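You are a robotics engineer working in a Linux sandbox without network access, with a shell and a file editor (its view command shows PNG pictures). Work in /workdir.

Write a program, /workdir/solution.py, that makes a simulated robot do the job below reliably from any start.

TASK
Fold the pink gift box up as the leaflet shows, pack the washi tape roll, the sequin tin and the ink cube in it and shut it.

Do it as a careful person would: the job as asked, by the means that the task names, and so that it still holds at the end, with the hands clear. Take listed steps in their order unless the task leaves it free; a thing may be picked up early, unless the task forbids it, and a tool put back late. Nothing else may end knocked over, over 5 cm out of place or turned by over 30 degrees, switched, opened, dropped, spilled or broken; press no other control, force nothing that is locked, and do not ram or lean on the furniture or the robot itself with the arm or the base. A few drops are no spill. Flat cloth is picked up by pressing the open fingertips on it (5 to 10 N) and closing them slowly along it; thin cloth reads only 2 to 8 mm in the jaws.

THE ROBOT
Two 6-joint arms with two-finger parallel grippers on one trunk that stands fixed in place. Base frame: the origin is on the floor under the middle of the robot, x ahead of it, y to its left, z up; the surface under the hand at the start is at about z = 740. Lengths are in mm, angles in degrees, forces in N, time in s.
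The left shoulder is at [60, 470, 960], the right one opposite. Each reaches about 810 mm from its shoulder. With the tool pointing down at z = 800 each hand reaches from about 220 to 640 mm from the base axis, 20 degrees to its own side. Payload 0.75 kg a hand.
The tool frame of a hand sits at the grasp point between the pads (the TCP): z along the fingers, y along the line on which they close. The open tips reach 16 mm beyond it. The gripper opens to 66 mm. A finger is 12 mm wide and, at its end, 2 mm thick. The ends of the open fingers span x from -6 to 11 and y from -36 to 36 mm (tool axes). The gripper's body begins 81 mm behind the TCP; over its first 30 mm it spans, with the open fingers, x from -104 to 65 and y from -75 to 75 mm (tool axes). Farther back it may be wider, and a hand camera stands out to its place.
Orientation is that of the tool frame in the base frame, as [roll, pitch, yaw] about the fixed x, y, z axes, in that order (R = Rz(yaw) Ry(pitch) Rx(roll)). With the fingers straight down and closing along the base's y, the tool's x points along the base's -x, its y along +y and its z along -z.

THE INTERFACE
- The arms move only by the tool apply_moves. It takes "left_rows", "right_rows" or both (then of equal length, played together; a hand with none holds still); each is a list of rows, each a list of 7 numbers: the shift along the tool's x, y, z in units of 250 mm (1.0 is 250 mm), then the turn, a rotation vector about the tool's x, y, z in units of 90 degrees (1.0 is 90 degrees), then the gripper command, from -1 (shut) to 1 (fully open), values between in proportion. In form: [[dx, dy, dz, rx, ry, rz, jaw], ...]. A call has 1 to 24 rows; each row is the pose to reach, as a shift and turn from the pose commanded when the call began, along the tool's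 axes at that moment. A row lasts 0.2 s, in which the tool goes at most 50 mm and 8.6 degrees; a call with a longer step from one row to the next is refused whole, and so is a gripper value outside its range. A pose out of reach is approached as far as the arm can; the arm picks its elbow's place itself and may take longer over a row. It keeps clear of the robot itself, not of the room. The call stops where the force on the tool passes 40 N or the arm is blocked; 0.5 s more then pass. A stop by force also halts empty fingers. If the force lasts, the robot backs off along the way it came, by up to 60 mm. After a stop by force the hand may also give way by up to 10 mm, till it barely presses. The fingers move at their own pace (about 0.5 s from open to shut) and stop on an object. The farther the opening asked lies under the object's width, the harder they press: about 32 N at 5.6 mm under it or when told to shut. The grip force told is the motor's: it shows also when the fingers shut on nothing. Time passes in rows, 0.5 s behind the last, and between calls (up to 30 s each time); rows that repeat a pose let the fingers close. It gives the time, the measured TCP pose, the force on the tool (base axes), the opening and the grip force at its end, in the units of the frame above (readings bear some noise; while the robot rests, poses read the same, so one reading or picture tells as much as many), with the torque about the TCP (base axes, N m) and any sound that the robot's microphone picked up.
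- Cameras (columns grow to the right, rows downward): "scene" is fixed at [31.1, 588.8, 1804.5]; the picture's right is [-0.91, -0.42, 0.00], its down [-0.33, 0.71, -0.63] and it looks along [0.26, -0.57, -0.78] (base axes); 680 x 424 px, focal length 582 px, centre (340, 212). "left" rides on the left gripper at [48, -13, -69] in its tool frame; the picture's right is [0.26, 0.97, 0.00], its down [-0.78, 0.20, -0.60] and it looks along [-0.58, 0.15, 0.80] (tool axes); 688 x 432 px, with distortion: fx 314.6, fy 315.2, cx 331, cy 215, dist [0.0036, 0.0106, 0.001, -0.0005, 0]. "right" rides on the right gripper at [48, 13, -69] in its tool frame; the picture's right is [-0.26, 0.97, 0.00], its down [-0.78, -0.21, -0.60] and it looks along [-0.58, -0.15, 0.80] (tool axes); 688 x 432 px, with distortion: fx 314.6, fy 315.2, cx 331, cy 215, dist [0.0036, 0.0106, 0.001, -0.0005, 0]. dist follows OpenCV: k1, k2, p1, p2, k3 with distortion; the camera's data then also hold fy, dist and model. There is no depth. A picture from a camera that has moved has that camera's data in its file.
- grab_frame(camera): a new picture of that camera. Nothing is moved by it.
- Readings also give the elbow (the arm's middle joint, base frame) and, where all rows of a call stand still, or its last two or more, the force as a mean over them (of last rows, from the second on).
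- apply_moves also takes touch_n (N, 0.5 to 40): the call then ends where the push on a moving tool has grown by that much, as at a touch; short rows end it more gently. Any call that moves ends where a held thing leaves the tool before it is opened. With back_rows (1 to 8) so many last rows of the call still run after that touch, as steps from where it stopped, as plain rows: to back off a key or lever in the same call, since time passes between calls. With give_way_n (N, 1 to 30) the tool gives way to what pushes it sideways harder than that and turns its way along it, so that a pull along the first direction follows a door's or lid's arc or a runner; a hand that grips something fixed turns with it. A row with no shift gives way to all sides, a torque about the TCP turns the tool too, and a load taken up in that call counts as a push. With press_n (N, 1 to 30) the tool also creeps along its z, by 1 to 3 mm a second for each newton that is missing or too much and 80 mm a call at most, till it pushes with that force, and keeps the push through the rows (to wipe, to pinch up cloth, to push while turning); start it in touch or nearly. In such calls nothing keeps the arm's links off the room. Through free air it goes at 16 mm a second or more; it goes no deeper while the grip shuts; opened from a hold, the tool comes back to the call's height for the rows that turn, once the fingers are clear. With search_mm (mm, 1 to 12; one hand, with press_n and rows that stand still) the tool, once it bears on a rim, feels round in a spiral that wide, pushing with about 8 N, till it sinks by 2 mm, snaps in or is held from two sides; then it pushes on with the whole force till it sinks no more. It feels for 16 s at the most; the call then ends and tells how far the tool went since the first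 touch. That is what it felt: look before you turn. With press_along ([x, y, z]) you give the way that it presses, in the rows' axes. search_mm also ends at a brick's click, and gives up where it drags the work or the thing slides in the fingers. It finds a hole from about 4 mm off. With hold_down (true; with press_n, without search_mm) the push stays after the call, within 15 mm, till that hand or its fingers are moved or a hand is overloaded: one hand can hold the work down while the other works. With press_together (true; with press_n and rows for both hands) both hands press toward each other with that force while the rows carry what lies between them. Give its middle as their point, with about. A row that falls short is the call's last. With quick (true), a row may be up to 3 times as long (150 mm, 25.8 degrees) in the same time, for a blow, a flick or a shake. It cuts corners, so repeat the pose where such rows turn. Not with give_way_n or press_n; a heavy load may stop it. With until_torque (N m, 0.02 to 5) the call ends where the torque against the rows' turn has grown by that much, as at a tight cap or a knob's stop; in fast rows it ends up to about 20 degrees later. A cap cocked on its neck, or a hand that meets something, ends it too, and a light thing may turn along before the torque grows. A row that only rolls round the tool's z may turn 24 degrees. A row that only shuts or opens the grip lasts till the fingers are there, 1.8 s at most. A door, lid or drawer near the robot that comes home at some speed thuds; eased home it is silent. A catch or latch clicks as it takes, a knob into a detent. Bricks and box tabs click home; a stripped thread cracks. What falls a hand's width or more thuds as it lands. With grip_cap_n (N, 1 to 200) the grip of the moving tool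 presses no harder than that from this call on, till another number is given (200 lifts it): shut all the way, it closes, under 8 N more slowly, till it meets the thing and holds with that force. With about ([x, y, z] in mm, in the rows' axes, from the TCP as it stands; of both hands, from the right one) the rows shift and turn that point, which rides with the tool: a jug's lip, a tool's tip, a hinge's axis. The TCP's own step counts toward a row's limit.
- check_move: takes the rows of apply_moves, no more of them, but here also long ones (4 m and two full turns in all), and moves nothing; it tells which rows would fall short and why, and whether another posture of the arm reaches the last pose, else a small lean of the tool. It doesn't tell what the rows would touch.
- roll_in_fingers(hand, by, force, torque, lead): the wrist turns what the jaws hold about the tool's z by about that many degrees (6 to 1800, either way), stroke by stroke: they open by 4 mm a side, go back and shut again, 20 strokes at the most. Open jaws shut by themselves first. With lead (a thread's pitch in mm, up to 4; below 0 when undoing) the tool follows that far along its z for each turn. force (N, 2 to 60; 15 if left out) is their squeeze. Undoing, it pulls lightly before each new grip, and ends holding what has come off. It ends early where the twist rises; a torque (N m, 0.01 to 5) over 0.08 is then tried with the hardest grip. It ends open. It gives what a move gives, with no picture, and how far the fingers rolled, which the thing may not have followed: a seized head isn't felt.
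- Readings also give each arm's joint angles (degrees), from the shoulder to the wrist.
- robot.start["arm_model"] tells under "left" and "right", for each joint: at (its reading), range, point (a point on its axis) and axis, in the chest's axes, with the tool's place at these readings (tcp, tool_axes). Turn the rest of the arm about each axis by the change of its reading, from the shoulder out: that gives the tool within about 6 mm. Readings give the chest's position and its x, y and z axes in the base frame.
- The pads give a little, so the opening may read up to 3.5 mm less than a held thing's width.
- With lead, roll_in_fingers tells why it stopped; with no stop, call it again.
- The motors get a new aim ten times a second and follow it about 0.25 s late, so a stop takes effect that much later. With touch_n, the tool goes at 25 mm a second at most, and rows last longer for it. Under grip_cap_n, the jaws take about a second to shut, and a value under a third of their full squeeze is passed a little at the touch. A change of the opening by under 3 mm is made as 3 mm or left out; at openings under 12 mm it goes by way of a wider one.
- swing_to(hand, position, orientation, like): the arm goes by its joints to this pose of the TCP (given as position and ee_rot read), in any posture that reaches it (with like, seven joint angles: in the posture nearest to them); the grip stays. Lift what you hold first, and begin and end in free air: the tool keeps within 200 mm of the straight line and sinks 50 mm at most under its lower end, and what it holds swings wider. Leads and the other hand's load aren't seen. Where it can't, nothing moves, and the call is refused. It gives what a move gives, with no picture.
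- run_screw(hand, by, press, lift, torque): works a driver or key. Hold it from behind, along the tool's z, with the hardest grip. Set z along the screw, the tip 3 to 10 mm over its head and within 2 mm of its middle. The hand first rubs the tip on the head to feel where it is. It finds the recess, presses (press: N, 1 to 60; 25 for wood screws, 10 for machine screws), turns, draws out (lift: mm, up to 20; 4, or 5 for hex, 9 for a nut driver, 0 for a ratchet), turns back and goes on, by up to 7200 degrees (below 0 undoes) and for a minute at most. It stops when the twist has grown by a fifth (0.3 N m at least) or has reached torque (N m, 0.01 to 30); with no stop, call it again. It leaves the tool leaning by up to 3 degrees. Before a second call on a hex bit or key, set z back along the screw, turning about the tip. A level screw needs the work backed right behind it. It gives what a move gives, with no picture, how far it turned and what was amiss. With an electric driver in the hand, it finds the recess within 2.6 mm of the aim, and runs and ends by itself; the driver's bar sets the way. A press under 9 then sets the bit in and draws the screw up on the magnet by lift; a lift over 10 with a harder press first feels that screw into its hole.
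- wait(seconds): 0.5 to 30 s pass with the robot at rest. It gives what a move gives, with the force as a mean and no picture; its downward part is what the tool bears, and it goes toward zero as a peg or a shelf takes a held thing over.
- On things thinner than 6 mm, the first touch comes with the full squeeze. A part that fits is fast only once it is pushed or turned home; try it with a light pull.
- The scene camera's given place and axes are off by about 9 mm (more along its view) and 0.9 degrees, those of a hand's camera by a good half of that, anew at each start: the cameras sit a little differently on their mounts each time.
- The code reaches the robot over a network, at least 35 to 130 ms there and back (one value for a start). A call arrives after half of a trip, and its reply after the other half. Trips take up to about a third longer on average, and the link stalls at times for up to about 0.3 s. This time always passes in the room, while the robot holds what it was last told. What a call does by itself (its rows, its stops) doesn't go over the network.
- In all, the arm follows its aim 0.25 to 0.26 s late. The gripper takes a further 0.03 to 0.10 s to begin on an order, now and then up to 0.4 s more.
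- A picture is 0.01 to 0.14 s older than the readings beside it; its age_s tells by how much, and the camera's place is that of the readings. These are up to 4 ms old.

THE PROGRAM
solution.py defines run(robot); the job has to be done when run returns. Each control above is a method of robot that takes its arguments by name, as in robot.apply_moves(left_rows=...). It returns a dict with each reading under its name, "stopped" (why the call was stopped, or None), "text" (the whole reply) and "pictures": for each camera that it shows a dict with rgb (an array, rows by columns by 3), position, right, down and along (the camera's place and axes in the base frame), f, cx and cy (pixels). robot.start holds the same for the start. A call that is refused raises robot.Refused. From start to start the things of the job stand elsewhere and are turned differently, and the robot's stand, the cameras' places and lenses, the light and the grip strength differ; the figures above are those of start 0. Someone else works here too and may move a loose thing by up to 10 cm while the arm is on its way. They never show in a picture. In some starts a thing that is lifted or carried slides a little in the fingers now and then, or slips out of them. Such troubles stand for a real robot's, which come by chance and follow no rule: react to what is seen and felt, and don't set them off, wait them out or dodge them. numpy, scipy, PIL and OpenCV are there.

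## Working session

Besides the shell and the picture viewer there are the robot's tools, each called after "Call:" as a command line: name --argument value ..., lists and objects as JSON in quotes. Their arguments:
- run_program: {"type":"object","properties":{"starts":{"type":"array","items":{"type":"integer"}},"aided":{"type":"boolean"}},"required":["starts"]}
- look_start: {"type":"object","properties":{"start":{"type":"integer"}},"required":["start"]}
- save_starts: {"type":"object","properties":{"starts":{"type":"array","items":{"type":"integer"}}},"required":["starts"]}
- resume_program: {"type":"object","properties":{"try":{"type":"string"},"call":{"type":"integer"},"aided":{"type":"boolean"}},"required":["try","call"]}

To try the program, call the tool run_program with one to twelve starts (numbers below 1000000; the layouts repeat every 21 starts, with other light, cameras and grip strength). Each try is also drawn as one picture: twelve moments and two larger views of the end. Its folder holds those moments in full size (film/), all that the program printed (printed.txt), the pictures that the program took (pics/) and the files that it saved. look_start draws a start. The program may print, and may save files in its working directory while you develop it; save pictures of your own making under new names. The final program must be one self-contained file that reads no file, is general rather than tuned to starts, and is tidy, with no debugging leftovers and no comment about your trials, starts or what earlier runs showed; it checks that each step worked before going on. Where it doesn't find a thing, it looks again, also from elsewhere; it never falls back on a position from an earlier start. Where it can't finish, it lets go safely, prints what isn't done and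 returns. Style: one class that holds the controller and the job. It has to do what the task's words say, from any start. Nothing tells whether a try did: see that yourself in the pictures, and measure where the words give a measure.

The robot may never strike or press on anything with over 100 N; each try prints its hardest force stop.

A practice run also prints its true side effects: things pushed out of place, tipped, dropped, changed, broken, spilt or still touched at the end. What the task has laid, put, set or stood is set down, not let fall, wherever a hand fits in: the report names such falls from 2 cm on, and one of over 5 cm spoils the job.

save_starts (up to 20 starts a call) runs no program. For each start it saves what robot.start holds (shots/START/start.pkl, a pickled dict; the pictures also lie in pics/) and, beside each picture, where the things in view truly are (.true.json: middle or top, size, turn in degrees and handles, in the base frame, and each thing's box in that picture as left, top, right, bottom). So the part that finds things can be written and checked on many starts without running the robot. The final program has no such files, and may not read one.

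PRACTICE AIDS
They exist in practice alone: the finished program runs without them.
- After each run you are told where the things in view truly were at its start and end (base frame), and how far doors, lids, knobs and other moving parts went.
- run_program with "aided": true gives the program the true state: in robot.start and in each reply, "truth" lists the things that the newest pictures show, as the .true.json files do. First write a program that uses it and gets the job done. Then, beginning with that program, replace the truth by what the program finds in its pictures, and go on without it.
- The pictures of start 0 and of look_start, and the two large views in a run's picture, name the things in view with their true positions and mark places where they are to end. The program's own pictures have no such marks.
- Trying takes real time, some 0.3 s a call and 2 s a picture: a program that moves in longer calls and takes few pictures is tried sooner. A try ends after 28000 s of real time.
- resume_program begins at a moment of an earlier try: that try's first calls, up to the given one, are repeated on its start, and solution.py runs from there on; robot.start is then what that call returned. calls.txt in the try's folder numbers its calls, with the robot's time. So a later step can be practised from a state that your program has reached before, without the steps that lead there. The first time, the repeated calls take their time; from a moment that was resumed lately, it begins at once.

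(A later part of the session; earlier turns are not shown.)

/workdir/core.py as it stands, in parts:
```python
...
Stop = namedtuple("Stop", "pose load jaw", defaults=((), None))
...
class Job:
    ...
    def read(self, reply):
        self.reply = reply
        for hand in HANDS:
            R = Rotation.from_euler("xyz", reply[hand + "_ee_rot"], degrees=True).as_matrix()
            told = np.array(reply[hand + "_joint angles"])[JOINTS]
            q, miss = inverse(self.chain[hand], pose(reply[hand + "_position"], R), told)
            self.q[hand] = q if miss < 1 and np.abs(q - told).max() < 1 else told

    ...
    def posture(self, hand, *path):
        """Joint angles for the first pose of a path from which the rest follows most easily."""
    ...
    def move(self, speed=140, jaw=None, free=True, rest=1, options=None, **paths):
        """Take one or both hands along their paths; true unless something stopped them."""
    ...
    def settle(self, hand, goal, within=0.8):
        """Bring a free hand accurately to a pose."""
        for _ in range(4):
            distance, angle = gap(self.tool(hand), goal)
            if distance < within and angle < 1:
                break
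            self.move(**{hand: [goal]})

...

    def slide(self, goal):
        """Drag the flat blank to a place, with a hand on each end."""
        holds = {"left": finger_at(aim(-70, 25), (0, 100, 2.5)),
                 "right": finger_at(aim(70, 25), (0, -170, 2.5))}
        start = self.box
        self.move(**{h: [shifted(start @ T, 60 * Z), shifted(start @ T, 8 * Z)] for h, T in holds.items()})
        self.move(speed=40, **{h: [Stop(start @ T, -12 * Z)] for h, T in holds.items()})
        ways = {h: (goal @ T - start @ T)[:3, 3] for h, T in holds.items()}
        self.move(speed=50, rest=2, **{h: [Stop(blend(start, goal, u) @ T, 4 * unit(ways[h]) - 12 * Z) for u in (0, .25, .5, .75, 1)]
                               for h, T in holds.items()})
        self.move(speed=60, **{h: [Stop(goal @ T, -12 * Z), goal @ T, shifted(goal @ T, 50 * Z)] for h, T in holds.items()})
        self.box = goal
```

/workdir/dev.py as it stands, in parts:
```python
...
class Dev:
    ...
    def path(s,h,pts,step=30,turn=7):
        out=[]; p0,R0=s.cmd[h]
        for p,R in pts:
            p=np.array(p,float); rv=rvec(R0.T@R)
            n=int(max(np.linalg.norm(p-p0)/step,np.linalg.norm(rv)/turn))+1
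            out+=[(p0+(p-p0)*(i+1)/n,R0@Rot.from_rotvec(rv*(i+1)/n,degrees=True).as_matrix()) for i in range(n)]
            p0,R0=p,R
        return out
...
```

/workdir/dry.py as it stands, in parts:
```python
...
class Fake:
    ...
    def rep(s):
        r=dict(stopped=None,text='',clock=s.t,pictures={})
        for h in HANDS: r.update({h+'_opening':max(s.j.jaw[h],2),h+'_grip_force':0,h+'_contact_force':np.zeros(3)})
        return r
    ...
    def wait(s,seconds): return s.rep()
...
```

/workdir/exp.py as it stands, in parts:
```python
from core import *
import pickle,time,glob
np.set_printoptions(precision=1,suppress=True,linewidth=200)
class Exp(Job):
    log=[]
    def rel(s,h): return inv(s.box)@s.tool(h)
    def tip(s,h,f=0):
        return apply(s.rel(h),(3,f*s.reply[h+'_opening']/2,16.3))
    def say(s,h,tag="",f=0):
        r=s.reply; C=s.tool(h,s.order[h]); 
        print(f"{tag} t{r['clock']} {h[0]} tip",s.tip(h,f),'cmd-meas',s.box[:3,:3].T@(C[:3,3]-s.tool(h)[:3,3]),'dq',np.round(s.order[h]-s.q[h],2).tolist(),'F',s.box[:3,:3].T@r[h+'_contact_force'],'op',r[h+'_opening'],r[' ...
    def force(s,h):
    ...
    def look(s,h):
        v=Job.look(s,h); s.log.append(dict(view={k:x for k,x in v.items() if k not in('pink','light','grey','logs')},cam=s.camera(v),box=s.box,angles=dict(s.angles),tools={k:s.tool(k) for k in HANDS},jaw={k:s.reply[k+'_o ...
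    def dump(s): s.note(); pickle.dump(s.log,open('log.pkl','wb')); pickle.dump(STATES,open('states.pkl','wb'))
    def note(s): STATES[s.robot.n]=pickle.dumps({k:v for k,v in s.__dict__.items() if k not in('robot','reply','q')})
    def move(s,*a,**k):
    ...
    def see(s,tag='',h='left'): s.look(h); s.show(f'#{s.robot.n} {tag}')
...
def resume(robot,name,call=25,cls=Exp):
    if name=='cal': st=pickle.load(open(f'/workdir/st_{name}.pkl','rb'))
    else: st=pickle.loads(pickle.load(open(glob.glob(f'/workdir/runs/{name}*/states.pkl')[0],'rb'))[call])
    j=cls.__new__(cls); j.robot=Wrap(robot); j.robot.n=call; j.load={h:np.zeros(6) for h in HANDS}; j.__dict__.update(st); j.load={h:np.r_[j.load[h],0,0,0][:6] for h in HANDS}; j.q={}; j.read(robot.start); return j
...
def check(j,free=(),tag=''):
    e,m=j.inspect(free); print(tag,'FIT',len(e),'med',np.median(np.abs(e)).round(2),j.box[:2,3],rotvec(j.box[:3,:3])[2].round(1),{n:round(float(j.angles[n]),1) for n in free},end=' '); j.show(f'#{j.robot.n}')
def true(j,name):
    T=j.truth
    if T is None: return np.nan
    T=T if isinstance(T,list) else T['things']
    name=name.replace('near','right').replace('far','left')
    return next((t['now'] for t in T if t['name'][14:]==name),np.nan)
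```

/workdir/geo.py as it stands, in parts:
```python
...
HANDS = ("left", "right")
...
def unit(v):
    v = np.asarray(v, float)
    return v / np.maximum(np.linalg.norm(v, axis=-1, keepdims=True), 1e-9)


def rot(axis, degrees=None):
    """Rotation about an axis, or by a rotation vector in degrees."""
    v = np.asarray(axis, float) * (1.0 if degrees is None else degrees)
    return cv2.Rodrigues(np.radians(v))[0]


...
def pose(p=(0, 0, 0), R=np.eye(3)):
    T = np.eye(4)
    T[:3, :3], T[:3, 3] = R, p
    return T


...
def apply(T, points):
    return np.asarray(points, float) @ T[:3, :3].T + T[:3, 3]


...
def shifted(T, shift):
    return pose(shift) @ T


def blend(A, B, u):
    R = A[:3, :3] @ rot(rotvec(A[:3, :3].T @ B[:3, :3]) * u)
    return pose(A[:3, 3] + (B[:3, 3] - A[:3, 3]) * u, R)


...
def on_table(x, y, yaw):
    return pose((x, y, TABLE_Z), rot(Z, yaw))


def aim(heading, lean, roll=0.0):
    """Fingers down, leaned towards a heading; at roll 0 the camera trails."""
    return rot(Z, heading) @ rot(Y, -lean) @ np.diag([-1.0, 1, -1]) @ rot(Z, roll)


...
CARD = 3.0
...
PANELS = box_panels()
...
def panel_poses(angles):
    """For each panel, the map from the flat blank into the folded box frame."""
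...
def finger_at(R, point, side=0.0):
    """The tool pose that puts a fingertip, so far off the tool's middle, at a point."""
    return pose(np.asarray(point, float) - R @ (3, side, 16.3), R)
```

```bash
cd /workdir
python - <<'E'
import re
s=open('core.py').read()
i=s.index('    def slide(self, goal):')
open('core.py','w').write(s[:i].rstrip()+'\n')
s=open('exp.py').read().replace('from core import *','from job import *').replace('class Exp(Job)','class Exp(Fold)')
s+='''
def tell(j,h,tag,cam=None):
    r=j.reply; b=j.box[:3,:3].T
    print(tag,h[0],'tip',j.tip(h),'F',b@r[h+'_contact_force'],'M',np.round(b@r[h+'_wrist_torque'],2).tolist(),'op',r[h+'_opening'],r[h+'_grip_force'],end=' ')
    if cam: j.see(h=cam)
    else: print('#',j.robot.n)
'''
open('exp.py','w').write(s)
s=open('dry.py').read().replace("h+'_contact_force':np.zeros(3)}","h+'_contact_force':np.zeros(3),h+'_wrist_torque':np.zeros(3)}")
open('dry.py','w').write(s)
E
cat > job.py <<'E'
from core import *

TIP = 16.3


def sin(degrees):
    return np.sin(np.radians(degrees))


def cos(degrees):
    return np.cos(np.radians(degrees))


def tool_axes(fingers, closing, back):
    """The tool's axes from where the fingers point and close; the camera is on the side of back."""
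    z = unit(fingers)
    x = unit(np.cross(closing, z))
    x = x if x @ back > 0 else -x
    return np.transpose([x, np.cross(z, x), z])


def placed(R, on_tool, point):
    """The tool pose that brings a point of the tool to a point."""
    return pose(np.asarray(point, float) - R @ on_tool, R)


class Fold(Job):
    def slide(self, goal):
        """Drag the flat blank to a place, with a hand on each end."""
        holds = {"left": finger_at(aim(-70, 25), (0, 100, 4)),
                 "right": finger_at(aim(70, 25), (0, -170, 4))}
        start = self.box
        self.move(**{h: [shifted(start @ T, 60 * Z), shifted(start @ T, 8 * Z)] for h, T in holds.items()})
        self.move(speed=40, **{h: [Stop(start @ T, -8 * Z)] for h, T in holds.items()})
        ways = {h: (goal @ T - start @ T)[:3, 3] for h, T in holds.items()}
        self.move(speed=40, rest=2, **{h: [Stop(blend(start, goal, u) @ T, 4 * unit(ways[h]) - 8 * Z) for u in np.linspace(0, 1, 5)]
                               for h, T in holds.items()})
        self.trace("slid", *HANDS)
        self.move(speed=60, **{h: [Stop(goal @ T, -8 * Z), goal @ T, shifted(goal @ T, 50 * Z)] for h, T in holds.items()})
        self.box = goal

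    def trace(self, tag, *hands):
        pass

    def crease(self, name, along=0.0):
        """A frame on a crease: x along it, y to the panel as it lay flat, z the way it folds."""
        parent, point, axis, _ = PANELS[name]
        return self.box @ panel_poses(self.angles)[parent] @ pose(
            np.r_[point, CARD / 2] + along * np.abs(axis), np.transpose([axis, np.cross(Z, axis), Z]))

    def pinch_up(self, hand, name, along, width, lean, back, top):
        """Raise a flat panel between a fingertip behind its crease and one on its edge."""
        C = self.crease(name, along)
        back = C[:3, :3].T @ back
        heel = np.array([0, -7.5, 1.4])

        def at(angle, opening=None, height=0.0):
            span = np.array([0, width * cos(angle), width * sin(angle) - 1.3]) - heel
            down = np.cross(unit(span), X)
            R = tool_axes(down * cos(lean) - np.sign(back[0]) * X * sin(lean), span, back)
            half = (opening or np.linalg.norm(span)) / 2
            finger = (3 + 5 * np.clip(lean / 10, -1, 1), -np.sign(R[:, 1] @ span) * half, TIP)
            return C @ placed(R, finger, heel + height * Z)

        def pressed(angle, push, share=1.0, opening=None, bend=None):
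            T = at(angle, opening)
            bend = min(angle * 20, 320) if bend is None else bend
            twist = share * np.cross(apply(C, heel) - T[:3, 3], -push * Z) + bend * C[:3, 0]
            return Stop(T, np.r_[-push * Z, twist])

        wide = width + 15
        self.move(**{hand: [Stop(self.posture(hand, at(0, wide, 50), at(0, wide), at(top)), jaw=wide), at(0, wide, 6)]})
        self.settle(hand, at(0, wide, 4))
        self.move(speed=40, **{hand: [pressed(0, 18, 0, wide), pressed(0, 18, 0.6, wide)]})
        self.trace("down", hand)
        self.move(jaw={hand: width + 1}, rest=6, options=dict(grip_cap_n=15), **{hand: [pressed(0, 18, 0.6)]})
        self.trace("shut", hand)
        self.move(speed=70, **{hand: [pressed(4, 18), pressed(10, 18), pressed(20, 16)]})
        self.trace("20", hand)
        self.move(speed=70, jaw={hand: width - 3}, **{hand: [pressed(30, 14), pressed(40, 12)]})
        self.trace("40", hand)
        self.move(speed=70, **{hand: [pressed(a, 10) for a in np.linspace(40, top, 4)[1:]]})
        self.trace("top", hand)
        self.move(speed=80, **{hand: [pressed(top - 10, 8, bend=150), pressed(top - 20, 5, bend=0)]})
        self.trace("back", hand)
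        self.move(speed=100, **{hand: [at(top - 20, height=2), Stop(at(top - 20, height=6), jaw=66), at(top - 20, height=60)]})
        self.angles[name] = top - 22

    def holding(self, C, angle, reach, slant, back, off=0.0):
        """The tool pose that holds a panel from its edge, the tips so far from the crease."""
        P = C @ pose(R=rot(X, angle))
        along = np.sign(C[:3, 0] @ back) * X
        R = tool_axes(-Y * cos(slant) - along * sin(slant), Z, along)
        return P @ finger_at(R, (0, reach, off))

    def straddle(self, hand, name, along, width, slant, back, steep, depth):
        """Get the jaws round a half-raised panel and close them, which raises it further."""
        C, start = self.crease(name, along), self.angles[name]

        def at(angle, opening, out=0.0, clear=0.0):
            turn = steep - angle
            return Stop(self.holding(C, steep, width * cos(turn) - depth + out, slant, back,
                                     opening / 2 - width * sin(turn) - CARD / 2 - clear), jaw=opening)

        wide = depth * np.tan(np.radians(steep - start)) + 20
        first = at(start, wide, depth + 20, 8)
        self.move(**{hand: [Stop(self.posture(hand, first.pose, at(steep, 3).pose), jaw=wide), at(start, wide, 0, 8)]})
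        self.trace("straddle", hand)
        way = [at(a, depth * np.tan(np.radians(steep - a)) + CARD) for a in np.linspace(start, steep, 4)]
        self.move(speed=50, rest=3, options=dict(grip_cap_n=200), **{hand: way[:-1] + [way[-1]._replace(jaw=0)]})
        self.trace("closed", hand)
        self.angles[name] = steep
E
cat > solution.py <<'E'
import sys; sys.path.insert(0,'/workdir')
from exp import *
def run(robot):
    j=resume(robot,'cal')
    try: go(j)
    finally: j.dump()
def go(j):
    fake=j.robot.start.get('fake')
    if fake: j.box=on_table(418,27,-1)
    h='left'; name='near side'
    j.trace=lambda t,*hs:[tell(j,k,t,'right' if t in('top','closed','straddle','20') else None) for k in hs]
    try:
        check(j); j.slide(on_table(416,55,8)); check(j)
        back=j.box[:3,1]
        j.pinch_up(h,name,35,45,20,back,62); tell(j,h,'off','right')
        if true(j,name)<30: return
        j.straddle(h,name,10,45,0,back,74,24)
        if true(j,name)<55: return
        C=j.crease(name,10); G=lambda a,r: j.holding(C,a,r,0,back); r=21
        for a,t in ((80,0),(80,5),(100,0),(115,0),(115,5),(125,0)):
            j.move(left=[(G(a,r),-3*Z)],speed=120,rest=3)
            if t: j.robot.wait(seconds=t)
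            tell(j,h,(a,t),'right')
            j.move(left=[G(a-28,r),(G(a-28,r),(),30)],speed=120,rest=2); tell(j,h,'open','right'); r=9
            j.move(left=[G(a-28,r),(G(a-28,r),(),0)],rest=4)
    finally: del j.trace
E
sed -i "s/if k not in('robot','reply','q')/if k not in('robot','reply','q','trace')/" exp.py
python dry.py v | cut -c1-150
```

```text
 FIT 3 med 0.0 [418.  27.] -1.0 {} slid l tip [-18.1 126.7   4. ] F [0. 0. 0.] M [0.0, 0.0, 0.0] op 66.0 0 # 31
slid r tip [  24.1 -140.     4. ] F [0. 0. 0.] M [0.0, 0.0, 0.0] op 66.0 0 # 31
 FIT 3 med 0.0 [416.  55.] 8.0 {} down l tip [-104.    30.3    3.1] F [0. 0. 0.] M [0.0, 0.0, 0.0] op 60.0 0 # 38
shut l tip [-100.3   30.3    3.3] F [0. 0. 0.] M [0.0, 0.0, 0.0] op 46.0 0 # 39
20 l tip [-98.5  30.3  10.9] F [0. 0. 0.] M [0.0, 0.0, 0.0] op 46.0 0 40 l tip [-94.1  30.3  17.5] F [0. 0. 0.] M [0.0, 0.0, 0.0] op 42.0 0 # 42
top l tip [-87.   30.3  22.5] F [0. 0. 0.] M [0.0, 0.0, 0.0] op 42.0 0 back l tip [-93.5  30.3  18. ] F [0. 0. 0.] M [0.0, 0.0, 0.0] op 42.0 0 # 45
off l tip [-93.5  30.3  78. ] F [0. 0. 0.] M [0.0, 0.0, 0.0] op 66.0 0 straddle l tip [-101.1   10.     9.7] F [0. 0. 0.] M [0.0, 0.0, 0.0] op 36.1882
```

Call:
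resume_program --try "006_start3" --call 25 --aided true

```text
start 3: the program ran to its end; ended at 90 s after 23 calls; force stops 0; side effects: none; picture: runs/026_start3/film.png
truly, at the start (base frame, mm): pink gift box middle [416.0, 35.0, 741.0], turned 179.0 degrees; washi tape roll middle [380.0, -333.0, 750.0], turned -89.0 degrees; pink gift box inside top [416.0, 33.0, 743.0], turned 179.0 degrees; sequin tin middle [453.0, -317.0, 750.0], turned -84.0 degrees; ink cube middle [537.0, -336.0, 750.0], turned -82.0 degrees; pink gift box right side middle [312.0, 37.0, 741.0], turned to 0.0 degrees (shut 90.0, open 0.0); price board middle [409.0, -487.0, 777.0], turned -90.0 degrees; ball nut middle [329.0, -455.0, 752.0], turned -90.0 degrees; pink gift box right front ear middle [314.0, 134.0, 741.0], turned to -0.0 degrees (shut 90.0, open 0.0); pink gift box lid flap middle [411.0, -233.0, 741.0], turned to 0.0 degrees (shut 90.0, open 0.0); pink gift box front wall middle [418.0, 129.0, 741.0], turned to -0.0 degrees (shut 90.0, open 0.0); pink gift box right back ear middle [310.0, -57.0, 741.0], turned to 0.0 degrees (shut 90.0, open 0.0); header sign middle [489.0, -487.0, 779.0], turned -90.0 degrees; pink gift box wall top middle [419.0, 155.0, 741.0], turned to -0.0 degrees (shut 90.0, open 0.0); pink gift box back wall middle [414.0, -59.0, 741.0], turned to -0.0 degrees (shut 90.0, open 0.0); stand post middle [574.0, -452.0, 835.0], turned -90.0 degrees
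truly, at the end (base frame, mm): pink gift box middle [424.0, 56.0, 742.0], turned -175.0 degrees; washi tape roll middle [380.0, -333.0, 750.0], turned -89.0 degrees; pink gift box inside top [424.0, 54.0, 743.0], turned -175.0 degrees; sequin tin middle [453.0, -317.0, 750.0], turned -84.0 degrees; ink cube middle [537.0, -336.0, 750.0], turned -82.0 degrees; pink gift box right side middle [321.0, 46.0, 743.0], turned to 4.3 degrees (shut 90.0, open 0.0); pink gift box right front ear middle [311.0, 142.0, 743.0], turned to 0.1 degrees (shut 90.0, open 0.0); pink gift box front wall middle [415.0, 150.0, 742.0], turned to 0.3 degrees (shut 90.0, open 0.0); pink gift box right back ear middle [330.0, -47.0, 743.0], turned to 0.2 degrees (shut 90.0, open 0.0); pink gift box wall top middle [413.0, 176.0, 742.0], turned to 0.3 degrees (shut 90.0, open 0.0); pink gift box inner wall middle [410.0, 201.0, 742.0], turned to -0.0 degrees (shut 90.0, open 0.0); pink gift box back wall middle [433.0, -38.0, 742.0], turned to -0.0 degrees (shut 90.0, open 0.0); pink gift box right lid wing middle [348.0, -138.0, 742.0], turned to 0.6 degrees (shut 90.0, open 0.0); pink gift box lid middle [442.0, -126.0, 741.0], turned to 0.0 degrees (shut 90.0, open 0.0); pink gift box left side middle [528.0, 66.0, 742.0], turned to 0.0 degrees (shut 90.0, open 0.0); pink gift box left front ear middle [518.0, 162.0, 742.0], turned to 0.3 degrees (shut 90.0, open 0.0)
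truly, parts that move: pink gift box right side turns from 90 (shut) to 0 (open) degrees: 0 at the start, 0 to 20.1 on the way, 4.3 at the end; pink gift box right front ear turns from 90 (shut) to 0 (open) degrees: -0 at the start, -0 to 0.1 on the way, 0.1 at the end; pink gift box lid flap turns from 90 (shut) to 0 (open) degrees: 0 at the start, 0 to 0.3 on the way, 0.3 at the end; pink gift box front wall turns from 90 (shut) to 0 (open) degrees: -0 at the start, -0 to 0.4 on the way, 0.3 at the end; pink gift box right back ear turns from 90 (shut) to 0 (open) degrees: 0 at the start, 0 to 0.2 on the way, 0.2 at the end; pink gift box wall top turns from 90 (shut) to 0 (open) degrees: -0 at the start, -0 to 0.3 on the way, 0.3 at the end; pink gift box back wall turns from 90 (shut) to 0 (open) degrees: -0 at the start, -0 to 0.1 on the way, -0 at the end; pink gift box right lid wing turns from 90 (shut) to 0 (open) degrees: 0 at the start, 0 to 0.6 on the way, 0.6 at the end
 FIT 443 med 0.27 [423.   31.5] -1.5 {} #28 TRUTH [([416.0, 35.0, 741.0], -1.0, 0)] {}
slid l tip [-29.8 121.9   5.4] F [ 5.9 -3.8  0.9] M [-0.07, -0.28, 0.0] op 66.1 0.1 # 31
slid r tip [  26.7 -144.3    5.4] F [-5.2 -4.1 10.2] M [0.09, 0.17, 0.01] op 66.1 0.0 # 31
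 FIT 442 med 0.21 [425.4  54.9] 6.7 {} #35 TRUTH [([419.0, 59.0, 742.0], 7.0, 0)] {'right lid wing': 0.6}
down l tip [-104.9   31.8    3.7] F [ 0.   0.4 23.8] M [-0.15, -0.08, 0.02] op 59.9 0.0 # 39
shut l tip [-103.    31.9    3.6] F [-3.4  5.3 24.1] M [-0.08, -0.82, 0.1] op 51.0 10.3 # 40
20 l tip [-101.2   31.7   11.2] F [-4.5  5.7 21.9] M [0.07, -0.86, 0.15] op 50.1 8.1 #42  TRUTH [([416.0, 58.0, 741.0], 7.0, 0)] {'right side': 20.1, 'right lid wing': 0.6}
40 l tip [-97.5  31.3  15.3] F [-5.6  4.6 19.3] M [0.09, -0.33, 0.03] op 38.6 0.0 # 43
top l tip [-91.1  30.9  19. ] F [-7.8  7.2 19.4] M [0.15, -0.08, 0.03] op 37.5 0.1 #45  TRUTH [([417.0, 58.0, 742.0], 7.0, 0)] {'right side': 4.3, 'right lid wing': 0.6}
back l tip [-96.6  30.9  16.4] F [ 2.2 -3.6  4.2] M [0.07, 0.12, -0.01] op 40.3 0.0 # 46
off l tip [-96.2  29.4  77. ] F [-0.9 -0.3 -4.5] M [-0.09, -0.09, 0.16] op 66.1 0.1 #48  TRUTH [([424.0, 56.0, 742.0], 5.0, 0)] {'right side': 4.3, 'right lid wing': 0.6}
```

```bash
cd /workdir; python - <<'E'
s=open('job.py').read()
a=s.index('        self.move(speed=70, **{hand: [pressed(4, 18)'); b=s.index('        self.move(speed=80, **{hand: [pressed(top - 10')
s=s[:a]+'''        self.move(speed=70, **{hand: [pressed(4, 19), pressed(10, 19), pressed(20, 19)]})
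        self.trace("20", hand)
        self.move(speed=70, **{hand: [pressed(30, 19), pressed(40, 19)]})
        self.trace("40", hand)
        self.move(speed=70, **{hand: [pressed(a, 19) for a in np.linspace(40, top, 4)[1:]]})
        self.trace("top", hand)
'''+s[b:]
s=s.replace("pressed(top - 10, 8, bend=150), pressed(top - 20, 5, bend=0)","pressed(top - 10, 16, bend=120), pressed(top - 20, 12, bend=0)").replace("min(angle * 20, 320)","min(angle * 12, 220)")
open('job.py','w').write(s)
s=open('solution.py').read()
s=s.replace("resume(robot,'cal')","resume(robot,'026',35)").replace("    if fake: j.box=on_table(418,27,-1)\n","").replace("        check(j); j.slide(on_table(416,55,8)); check(j)\n","").replace("'straddle','20')","'straddle','40')")
open('solution.py','w').write(s)
E
python dry.py
```

```text
[]
dry ok 59.49999999999999
```

Call:
resume_program --try "026_start3" --call 35 --aided true

```text
start 3: the program ran to its end; ended at 92 s after 15 calls; force stops 2, the hardest at 40 N; side effects: none; picture: runs/027_start3/film.png
truly, at the start (base frame, mm): pink gift box middle [416.0, 35.0, 741.0], turned 179.0 degrees; washi tape roll middle [380.0, -333.0, 750.0], turned -89.0 degrees; pink gift box inside top [416.0, 33.0, 743.0], turned 179.0 degrees; sequin tin middle [453.0, -317.0, 750.0], turned -84.0 degrees; ink cube middle [537.0, -336.0, 750.0], turned -82.0 degrees; pink gift box right side middle [312.0, 37.0, 741.0], turned to 0.0 degrees (shut 90.0, open 0.0); price board middle [409.0, -487.0, 777.0], turned -90.0 degrees; ball nut middle [329.0, -455.0, 752.0], turned -90.0 degrees; pink gift box right front ear middle [314.0, 134.0, 741.0], turned to -0.0 degrees (shut 90.0, open 0.0); pink gift box lid flap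 middle [411.0, -233.0, 741.0], turned to 0.0 degrees (shut 90.0, open 0.0); pink gift box front wall middle [418.0, 129.0, 741.0], turned to -0.0 degrees (shut 90.0, open 0.0); pink gift box right back ear middle [310.0, -57.0, 741.0], turned to 0.0 degrees (shut 90.0, open 0.0); header sign middle [489.0, -487.0, 779.0], turned -90.0 degrees; pink gift box wall top middle [419.0, 155.0, 741.0], turned to -0.0 degrees (shut 90.0, open 0.0); pink gift box back wall middle [414.0, -59.0, 741.0], turned to -0.0 degrees (shut 90.0, open 0.0); stand post middle [574.0, -452.0, 835.0], turned -90.0 degrees
truly, at the end (base frame, mm): pink gift box middle [421.0, 56.0, 742.0], turned -173.0 degrees; washi tape roll middle [380.0, -333.0, 750.0], turned -89.0 degrees; pink gift box inside top [422.0, 54.0, 743.0], turned -173.0 degrees; sequin tin middle [453.0, -317.0, 750.0], turned -84.0 degrees; ink cube middle [537.0, -336.0, 750.0], turned -82.0 degrees; pink gift box right side middle [319.0, 44.0, 748.0], turned to 17.9 degrees (shut 90.0, open 0.0); pink gift box right front ear middle [308.0, 140.0, 748.0], turned to 0.1 degrees (shut 90.0, open 0.0); pink gift box front wall middle [410.0, 149.0, 742.0], turned to 0.1 degrees (shut 90.0, open 0.0); pink gift box wall top middle [407.0, 175.0, 742.0], turned to 0.3 degrees (shut 90.0, open 0.0); pink gift box right back ear middle [330.0, -49.0, 748.0], turned to 0.1 degrees (shut 90.0, open 0.0); pink gift box inner wall middle [404.0, 200.0, 742.0], turned to -0.0 degrees (shut 90.0, open 0.0); pink gift box back wall middle [433.0, -38.0, 742.0], turned to -0.0 degrees (shut 90.0, open 0.0); pink gift box right lid wing middle [350.0, -140.0, 742.0], turned to 0.6 degrees (shut 90.0, open 0.0); pink gift box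 lid middle [443.0, -126.0, 741.0], turned to 0.0 degrees (shut 90.0, open 0.0); pink gift box left side middle [525.0, 68.0, 742.0], turned to 0.0 degrees (shut 90.0, open 0.0); pink gift box left front ear middle [513.0, 164.0, 742.0], turned to 0.1 degrees (shut 90.0, open 0.0)
truly, parts that move: pink gift box right side turns from 90 (shut) to 0 (open) degrees: 0 at the start, 0 to 37.2 on the way, 17.9 at the end; pink gift box right front ear turns from 90 (shut) to 0 (open) degrees: -0 at the start, -0 to 0.1 on the way, 0.1 at the end; pink gift box lid flap turns from 90 (shut) to 0 (open) degrees: 0 at the start, 0 to 0.3 on the way, 0.3 at the end; pink gift box front wall turns from 90 (shut) to 0 (open) degrees: -0 at the start, -0 to 0.1 on the way, 0.1 at the end; pink gift box right back ear turns from 90 (shut) to 0 (open) degrees: 0 at the start, 0 to 0.1 on the way, 0.1 at the end; pink gift box wall top turns from 90 (shut) to 0 (open) degrees: -0 at the start, -0 to 0.3 on the way, 0.3 at the end; pink gift box back wall turns from 90 (shut) to 0 (open) degrees: -0 at the start, -0 to 0.1 on the way, -0 at the end; pink gift box right lid wing turns from 90 (shut) to 0 (open) degrees: 0 at the start, 0 to 0.6 on the way, 0.6 at the end
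down l tip [-104.2   33.7    3.5] F [ 1.8  1.3 25.3] M [-0.12, 0.27, -0.12] op 59.6 0.0 # 41
STOP 42 stopped in row 2 (left hand): the force on the tool passed its limit at 40 N (the readings are from after the stop); the commanded pose is now the measured one []
shut l tip [-105.6   32.9    3.5] F [-0.6  1.7  4. ] M [0.06, -0.24, 0.02] op 54.3 0.1 # 42
20 l tip [-103.8   32.6   10.9] F [-7.7  8.9 29.3] M [0.16, -0.87, 0.26] op 47.9 3.9 # 43
40 l tip [-100.4   32.3   17.2] F [-9.6 10.5 33.4] M [0.28, -0.6, 0.08] op 46.5 1.0 #45  TRUTH [([415.0, 58.0, 741.0], 7.0, 0)] {'right side': 37.2, 'right lid wing': 0.6}
STOP 46 stopped in row 4 (left hand): the force on the tool passed its limit at 40 N (the readings are from after the stop); the commanded pose is now the measured one []
top l tip [-97.2  31.8  19. ] F [ 2.9 -3.3  3. ] M [0.08, 0.05, 0.01] op 44.8 0.1 #47  TRUTH [([416.0, 57.0, 741.0], 7.0, 0)] {'right side': 17.9, 'right lid wing': 0.6}
back l tip [-98.2  31.6  16.4] F [ 0.6 -2.1 13.8] M [0.08, 0.11, 0.01] op 43.1 0.0 # 48
off l tip [-97.4  30.   75.8] F [ 1.1 -2.2 -3.1] M [-0.07, -0.12, 0.06] op 66.1 0.1 #50  TRUTH [([421.0, 56.0, 742.0], 7.0, 0)] {'right side': 17.9, 'right lid wing': 0.6}
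```

```bash
cd /workdir; cat >> exp.py <<'E'
def retruth(j,gauge=(6.6,-3.8)):
    T=j.truth
    if T is None: return
    T=T if isinstance(T,list) else T['things']
    for t in T:
        if t['name']=='pink gift box': j.box=on_table(t['centre'][0]+gauge[0],t['centre'][1]+gauge[1],(t['yaw'])%360-180)
E
cat > solution.py <<'E'
import sys; sys.path.insert(0,'/workdir')
from exp import *
def run(robot):
    j=resume(robot,'026',35)
    try: go(j)
    finally: j.dump()
def trial(j,P,cap,jaw,lean,gapB=4,top=16,name='near side',hand='left',width=45,share=.6):
    C=j.crease(name,35); back=C[:3,:3].T@j.box[:3,1]; heel=np.array([0,-7.5,1.4])
    def at(angle, opening=None, height=0.0):
        span = np.array([0, width * cos(angle), width * sin(angle) - 1.3]) - heel
        down = np.cross(unit(span), X)
        R = tool_axes(down * cos(lean) - np.sign(back[0]) * X * sin(lean), span, back)
        half = (opening or np.linalg.norm(span)) / 2
        return C @ placed(R, (3 + 5 * np.clip(lean / 10, -1, 1), -np.sign(R[:, 1] @ span) * half, TIP), heel + height * Z)
    def pressed(angle, push, share=1.0, opening=None):
        T = at(angle, opening)
        return Stop(T, np.r_[-push * Z, share * np.cross(apply(C, heel) - T[:3, 3], -push * Z) + min(angle*8,150) * C[:3, 0]])
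    wide=52.5+gapB
    out=[f'P{P} cap{cap} jaw{jaw} lean{lean}:']
    def rec(t,ok):
        r=j.reply; out.append(f"{t}{'' if ok else ' STOP'} F{np.round(j.box[:3,:3].T@r['left_contact_force']).astype(int).tolist()} op {r['left_opening']}/{r['left_grip_force']}")
    j.move(left=[Stop(at(0,wide,20),jaw=wide),at(0,wide,4)],options=dict(grip_cap_n=200)); j.settle(hand,at(0,wide,3))
    rec('dn',j.move(speed=40,left=[pressed(0,P,0,wide),pressed(0,P,share,wide)]))
    rec('sh',j.move(jaw={hand:jaw},rest=7,options=dict(grip_cap_n=cap),left=[pressed(0,P,share)]))
    rec('up',j.move(speed=70,left=[pressed(4,P),pressed(top,P)])); j.look('right'); out.append(f'=> {true(j,name)}')
    j.move(speed=90,left=[pressed(3,P*.8),Stop(at(3,height=1),jaw=60),at(3,60,15)]); j.look('right'); retruth(j)
    print(' | '.join(out))
def go(j):
    j.move(left=[j.posture('left',j.box@pose((-104,35,70),aim(-90,20)))])
    for a in ((12,10,0,20),(12,7,0,20),(8,7,0,20),(8,10,0,20),(12,15,46,20),(12,10,0,0),(8,7,0,0),(12,5,0,20)):
        trial(j,*a)
E
python dry.py
```

```text
[]
dry ok 76.10000000000001
```

Call:
resume_program --try "026_start3" --call 35 --aided true

```text
start 3: the program ran to its end; ended at 173 s after 81 calls; force stops 0; side effects: none; picture: runs/028_start3/film.png
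truly, at the start (base frame, mm): pink gift box middle [416.0, 35.0, 741.0], turned 179.0 degrees; washi tape roll middle [380.0, -333.0, 750.0], turned -89.0 degrees; pink gift box inside top [416.0, 33.0, 743.0], turned 179.0 degrees; sequin tin middle [453.0, -317.0, 750.0], turned -84.0 degrees; ink cube middle [537.0, -336.0, 750.0], turned -82.0 degrees; pink gift box right side middle [312.0, 37.0, 741.0], turned to 0.0 degrees (shut 90.0, open 0.0); price board middle [409.0, -487.0, 777.0], turned -90.0 degrees; ball nut middle [329.0, -455.0, 752.0], turned -90.0 degrees; pink gift box right front ear middle [314.0, 134.0, 741.0], turned to -0.0 degrees (shut 90.0, open 0.0); pink gift box lid flap middle [411.0, -233.0, 741.0], turned to 0.0 degrees (shut 90.0, open 0.0); pink gift box front wall middle [418.0, 129.0, 741.0], turned to -0.0 degrees (shut 90.0, open 0.0); pink gift box right back ear middle [310.0, -57.0, 741.0], turned to 0.0 degrees (shut 90.0, open 0.0); header sign middle [489.0, -487.0, 779.0], turned -90.0 degrees; pink gift box wall top middle [419.0, 155.0, 741.0], turned to -0.0 degrees (shut 90.0, open 0.0); pink gift box back wall middle [414.0, -59.0, 741.0], turned to -0.0 degrees (shut 90.0, open 0.0); stand post middle [574.0, -452.0, 835.0], turned -90.0 degrees
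truly, at the end (base frame, mm): pink gift box middle [435.0, 53.0, 741.0], turned -178.0 degrees; washi tape roll middle [380.0, -333.0, 750.0], turned -89.0 degrees; pink gift box inside top [435.0, 51.0, 743.0], turned -178.0 degrees; sequin tin middle [453.0, -317.0, 750.0], turned -84.0 degrees; ink cube middle [537.0, -336.0, 750.0], turned -82.0 degrees; pink gift box right side middle [331.0, 49.0, 746.0], turned to 11.3 degrees (shut 90.0, open 0.0); pink gift box right front ear middle [328.0, 146.0, 746.0], turned to 0.1 degrees (shut 90.0, open 0.0); pink gift box right back ear middle [335.0, -45.0, 746.0], turned to 0.0 degrees (shut 90.0, open 0.0); pink gift box front wall middle [432.0, 147.0, 742.0], turned to 0.1 degrees (shut 90.0, open 0.0); pink gift box wall top middle [431.0, 173.0, 742.0], turned to 0.3 degrees (shut 90.0, open 0.0); pink gift box inner wall middle [430.0, 198.0, 742.0], turned to -0.0 degrees (shut 90.0, open 0.0); pink gift box back wall middle [439.0, -41.0, 742.0], turned to 0.0 degrees (shut 90.0, open 0.0); pink gift box right lid wing middle [348.0, -137.0, 742.0], turned to 0.6 degrees (shut 90.0, open 0.0); pink gift box lid middle [442.0, -130.0, 742.0], turned to -0.0 degrees (shut 90.0, open 0.0); pink gift box left side middle [539.0, 57.0, 742.0], turned to 0.1 degrees (shut 90.0, open 0.0); pink gift box left front ear middle [535.0, 153.0, 742.0], turned to 0.2 degrees (shut 90.0, open 0.0)
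truly, parts that move: pink gift box right side turns from 90 (shut) to 0 (open) degrees: 0 at the start, 0 to 26.7 on the way, 11.3 at the end; pink gift box right front ear turns from 90 (shut) to 0 (open) degrees: -0 at the start, -0 to 0.1 on the way, 0.1 at the end; pink gift box lid flap turns from 90 (shut) to 0 (open) degrees: 0 at the start, 0 to 0.3 on the way, 0.3 at the end; pink gift box front wall turns from 90 (shut) to 0 (open) degrees: -0 at the start, -0 to 0.1 on the way, 0.1 at the end; pink gift box right back ear turns from 90 (shut) to 0 (open) degrees: 0 at the start, 0 to 0 on the way, 0 at the end; pink gift box wall top turns from 90 (shut) to 0 (open) degrees: -0 at the start, -0 to 0.3 on the way, 0.3 at the end; pink gift box back wall turns from 90 (shut) to 0 (open) degrees: -0 at the start, -0 to 0.1 on the way, 0 at the end; pink gift box right lid wing turns from 90 (shut) to 0 (open) degrees: 0.6 at the start, 0.6 to 0.6 on the way, 0.6 at the end
P12 cap10 jaw0 lean20: | dn F[-2, 6, 18] op 56.6/0.0 | sh F[-2, 6, 17] op 52.4/9.3 | up F[-3, 6, 17] op 51.5/9.6 | => 16.3
P12 cap7 jaw0 lean20: | dn F[1, -1, 18] op 56.3/0.2 | sh F[-3, 6, 17] op 50.7/5.3 | up F[-4, 5, 18] op 49.8/5.7 | => 19.2
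P8 cap7 jaw0 lean20: | dn F[-3, 9, 15] op 56.3/0.7 | sh F[-5, 7, 17] op 52.4/6.2 | up F[-4, 6, 16] op 51.5/5.1 | => 21.9
P8 cap10 jaw0 lean20: | dn F[-1, 4, 18] op 56.6/0.1 | sh F[-5, 5, 17] op 50.1/9.5 | up F[-6, 8, 17] op 49.3/9.9 | => 23.1
P12 cap15 jaw46 lean20: | dn F[2, 1, 22] op 56.3/0.1 | sh F[-5, 7, 20] op 50.1/8.1 | up F[-6, 7, 19] op 49.3/6.8 | => 24.2
P12 cap10 jaw0 lean0: | dn F[-3, 4, 18] op 57.1/0.0 | sh F[-4, 8, 17] op 51.5/8.9 | up F[-4, 6, 17] op 50.4/8.3 | => 25.7
P8 cap7 jaw0 lean0: | dn F[1, -2, 17] op 56.3/0.1 | sh F[-1, 2, 10] op 50.4/5.8 | up F[-4, 5, 11] op 49.3/5.9 | => 26.7
P12 cap5 jaw0 lean20: | dn F[2, 1, 21] op 57.1/0.1 | sh F[-5, 6, 19] op 50.7/5.7 | up F[-3, 5, 19] op 50.1/3.6 | => 26.5
```

```bash
cd /workdir
python - <<'E'
s=open('job.py').read()
a=s.index('        wide = width + 15'); b=s.index('        self.angles[name] = top - 22')
s=s[:a]+'''        wide = width + 12
        self.move(**{hand: [Stop(self.posture(hand, at(0, wide, 50), at(0, wide), at(top)), jaw=wide), at(0, wide, 6)]})
        self.settle(hand, at(0, wide, 3))
        self.move(speed=40, **{hand: [pressed(0, 12, 0, wide), pressed(0, 12, 0.6, wide)]})
        self.trace("down", hand)
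        self.move(jaw={hand: 0}, rest=7, options=dict(grip_cap_n=9), **{hand: [pressed(0, 12, 0.6)]})
        self.trace("shut", hand)
        self.move(speed=80, **{hand: [pressed(4, 12)] + [pressed(a, 12) for a in np.linspace(12, top, 6)]})
        self.trace("top", hand)
        self.move(speed=90, **{hand: [pressed(top - 10, 11, bend=80), pressed(top - 20, 10, bend=0)]})
        self.trace("back", hand)
        self.move(jaw={hand: wide}, rest=2, **{hand: [pressed(top - 20, 0, bend=0)]})
        self.move(speed=100, **{hand: [at(top - 20, height=60)]})
'''+s[b:]
s=s.replace("min(angle * 12, 220)","min(angle * 8, 150)")
open('job.py','w').write(s)
E
cat > solution.py <<'E'
import sys; sys.path.insert(0,'/workdir')
from exp import *
def run(robot):
    j=resume(robot,'026',35)
    try: go(j)
    finally: j.dump()
def go(j):
    h='left'; name='near side'
    j.trace=lambda t,*hs:[tell(j,k,t,'right' if t in('top','closed','straddle') else None) for k in hs]
    back=j.box[:3,1]
    j.pinch_up(h,name,35,45,20,back,62); tell(j,h,'off','right'); retruth(j)
    if true(j,name)<30: return
    j.straddle(h,name,10,45,0,back,74,24); retruth(j)
    if true(j,name)<55: return
    C=j.crease(name,10); G=lambda a,r: j.holding(C,a,r,0,back); r=21
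    for a,t in ((80,0),(80,5),(100,0),(115,0),(115,5),(125,0)):
        j.move(left=[(G(a,r),-3*Z)],speed=120,rest=3)
        if t: j.robot.wait(seconds=t)
        tell(j,h,(a,t),'right')
        j.move(left=[G(a-28,r),(G(a-28,r),(),30)],speed=120,rest=2); tell(j,h,'open','right'); r=9
        j.move(left=[G(a-28,r),(G(a-28,r),(),0)],rest=4)
E
python dry.py
```

```text
[]
dry ok 58.39999999999999
```

Call:
resume_program --try "026_start3" --call 35 --aided true

```text
start 3: the program ran to its end; ended at 91 s after 13 calls; force stops 0; side effects: none; picture: runs/029_start3/film.png
truly, at the start (base frame, mm): pink gift box middle [416.0, 35.0, 741.0], turned 179.0 degrees; washi tape roll middle [380.0, -333.0, 750.0], turned -89.0 degrees; pink gift box inside top [416.0, 33.0, 743.0], turned 179.0 degrees; sequin tin middle [453.0, -317.0, 750.0], turned -84.0 degrees; ink cube middle [537.0, -336.0, 750.0], turned -82.0 degrees; pink gift box right side middle [312.0, 37.0, 741.0], turned to 0.0 degrees (shut 90.0, open 0.0); price board middle [409.0, -487.0, 777.0], turned -90.0 degrees; ball nut middle [329.0, -455.0, 752.0], turned -90.0 degrees; pink gift box right front ear middle [314.0, 134.0, 741.0], turned to -0.0 degrees (shut 90.0, open 0.0); pink gift box lid flap middle [411.0, -233.0, 741.0], turned to 0.0 degrees (shut 90.0, open 0.0); pink gift box front wall middle [418.0, 129.0, 741.0], turned to -0.0 degrees (shut 90.0, open 0.0); pink gift box right back ear middle [310.0, -57.0, 741.0], turned to 0.0 degrees (shut 90.0, open 0.0); header sign middle [489.0, -487.0, 779.0], turned -90.0 degrees; pink gift box wall top middle [419.0, 155.0, 741.0], turned to -0.0 degrees (shut 90.0, open 0.0); pink gift box back wall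 middle [414.0, -59.0, 741.0], turned to -0.0 degrees (shut 90.0, open 0.0); stand post middle [574.0, -452.0, 835.0], turned -90.0 degrees
truly, at the end (base frame, mm): pink gift box middle [426.0, 57.0, 741.0], turned -173.0 degrees; washi tape roll middle [380.0, -333.0, 750.0], turned -89.0 degrees; pink gift box inside top [426.0, 55.0, 743.0], turned -173.0 degrees; sequin tin middle [453.0, -317.0, 750.0], turned -84.0 degrees; ink cube middle [537.0, -336.0, 750.0], turned -82.0 degrees; pink gift box right side middle [325.0, 45.0, 751.0], turned to 25.5 degrees (shut 90.0, open 0.0); pink gift box right front ear middle [314.0, 141.0, 751.0], turned to 0.1 degrees (shut 90.0, open 0.0); pink gift box front wall middle [415.0, 150.0, 742.0], turned to 0.3 degrees (shut 90.0, open 0.0); pink gift box wall top middle [413.0, 176.0, 742.0], turned to 0.3 degrees (shut 90.0, open 0.0); pink gift box right back ear middle [336.0, -48.0, 751.0], turned to 0.0 degrees (shut 90.0, open 0.0); pink gift box inner wall middle [410.0, 201.0, 742.0], turned to -0.0 degrees (shut 90.0, open 0.0); pink gift box back wall middle [437.0, -37.0, 741.0], turned to -0.0 degrees (shut 90.0, open 0.0); pink gift box right lid wing middle [354.0, -139.0, 742.0], turned to 0.6 degrees (shut 90.0, open 0.0); pink gift box lid middle [447.0, -125.0, 742.0], turned to 0.0 degrees (shut 90.0, open 0.0); pink gift box left side middle [530.0, 69.0, 742.0], turned to 0.1 degrees (shut 90.0, open 0.0); pink gift box left front ear middle [519.0, 165.0, 742.0], turned to 0.1 degrees (shut 90.0, open 0.0)
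truly, parts that move: pink gift box right side turns from 90 (shut) to 0 (open) degrees: 0 at the start, 0 to 56.9 on the way, 25.5 at the end; pink gift box right front ear turns from 90 (shut) to 0 (open) degrees: -0 at the start, -0 to 0.1 on the way, 0.1 at the end; pink gift box lid flap turns from 90 (shut) to 0 (open) degrees: 0 at the start, 0 to 0.3 on the way, 0.3 at the end; pink gift box front wall turns from 90 (shut) to 0 (open) degrees: -0 at the start, -0 to 0.4 on the way, 0.3 at the end; pink gift box right back ear turns from 90 (shut) to 0 (open) degrees: 0 at the start, 0 to 0 on the way, 0 at the end; pink gift box wall top turns from 90 (shut) to 0 (open) degrees: -0 at the start, -0 to 0.3 on the way, 0.3 at the end; pink gift box back wall turns from 90 (shut) to 0 (open) degrees: -0 at the start, -0 to 0.1 on the way, -0 at the end; pink gift box right lid wing turns from 90 (shut) to 0 (open) degrees: 0.6 at the start, 0.6 to 0.6 on the way, 0.6 at the end
down l tip [-102.5   31.5    3.6] F [-1.6  5.3 21.3] M [0.3, -0.15, 0.01] op 55.7 0.0 # 41
shut l tip [-101.8   31.4    3.4] F [-2.6  4.6 17.6] M [-0.06, -0.54, 0.15] op 51.0 7.5 # 42
top l tip [-90.   30.   21.9] F [-7.   9.  25.3] M [0.03, -0.24, -0.08] op 44.8 7.3 #44  TRUTH [([420.0, 57.0, 741.0], 7.0, 0)] {'right side': 56.9, 'right lid wing': 0.6}
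back l tip [-97.3  29.7  16.8] F [ 1.9 -3.8  8.3] M [0.05, 0.12, -0.03] op 41.7 7.9 # 45
off l tip [-90.7  32.8  73.9] F [-0.2 -0.8 -3.4] M [-0.1, -0.13, 0.11] op 56.6 0.0 #48  TRUTH [([426.0, 57.0, 741.0], 7.0, 0)] {'right side': 25.5, 'right lid wing': 0.6}
```

```bash
cd /workdir; cat > solution.py <<'E'
import sys; sys.path.insert(0,'/workdir')
from exp import *
def run(robot):
    j=resume(robot,'029',48)
    try: go(j)
    finally: j.dump()
def go(j):
    h='left'; name='near side'
    j.trace=lambda t,*hs:[tell(j,k,t,'right' if t in('top','closed','straddle') else None) for k in hs]
    back=j.box[:3,1]; j.angles[name]=25.5
    j.straddle(h,name,10,45,0,back,68,16); retruth(j)
    if true(j,name)<50: return
    C=j.crease(name,10); G=lambda a,r: j.holding(C,a,r,0,back); r=29
    for a,t,b in ((80,0,35),(80,6,35),(100,0,40),(115,0,40),(115,6,40),(115,20,40)):
        j.move(left=[(G(a,r),-3*Z)],speed=120,rest=3)
        if t: j.robot.wait(seconds=t)
        tell(j,h,(a,t),'right')
        j.move(left=[G(a-b+10,r),(G(a-b+10,r),(),40)],speed=120,rest=2); tell(j,h,'open','right'); r=12
        e=true(j,name); e=60 if np.isnan(e) else max(e,55)
        j.move(left=[G(e,r),(G(e,r),(),0)],rest=4)
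E
python dry.py
```

```text
[]
dry ok 50.199999999999996
```

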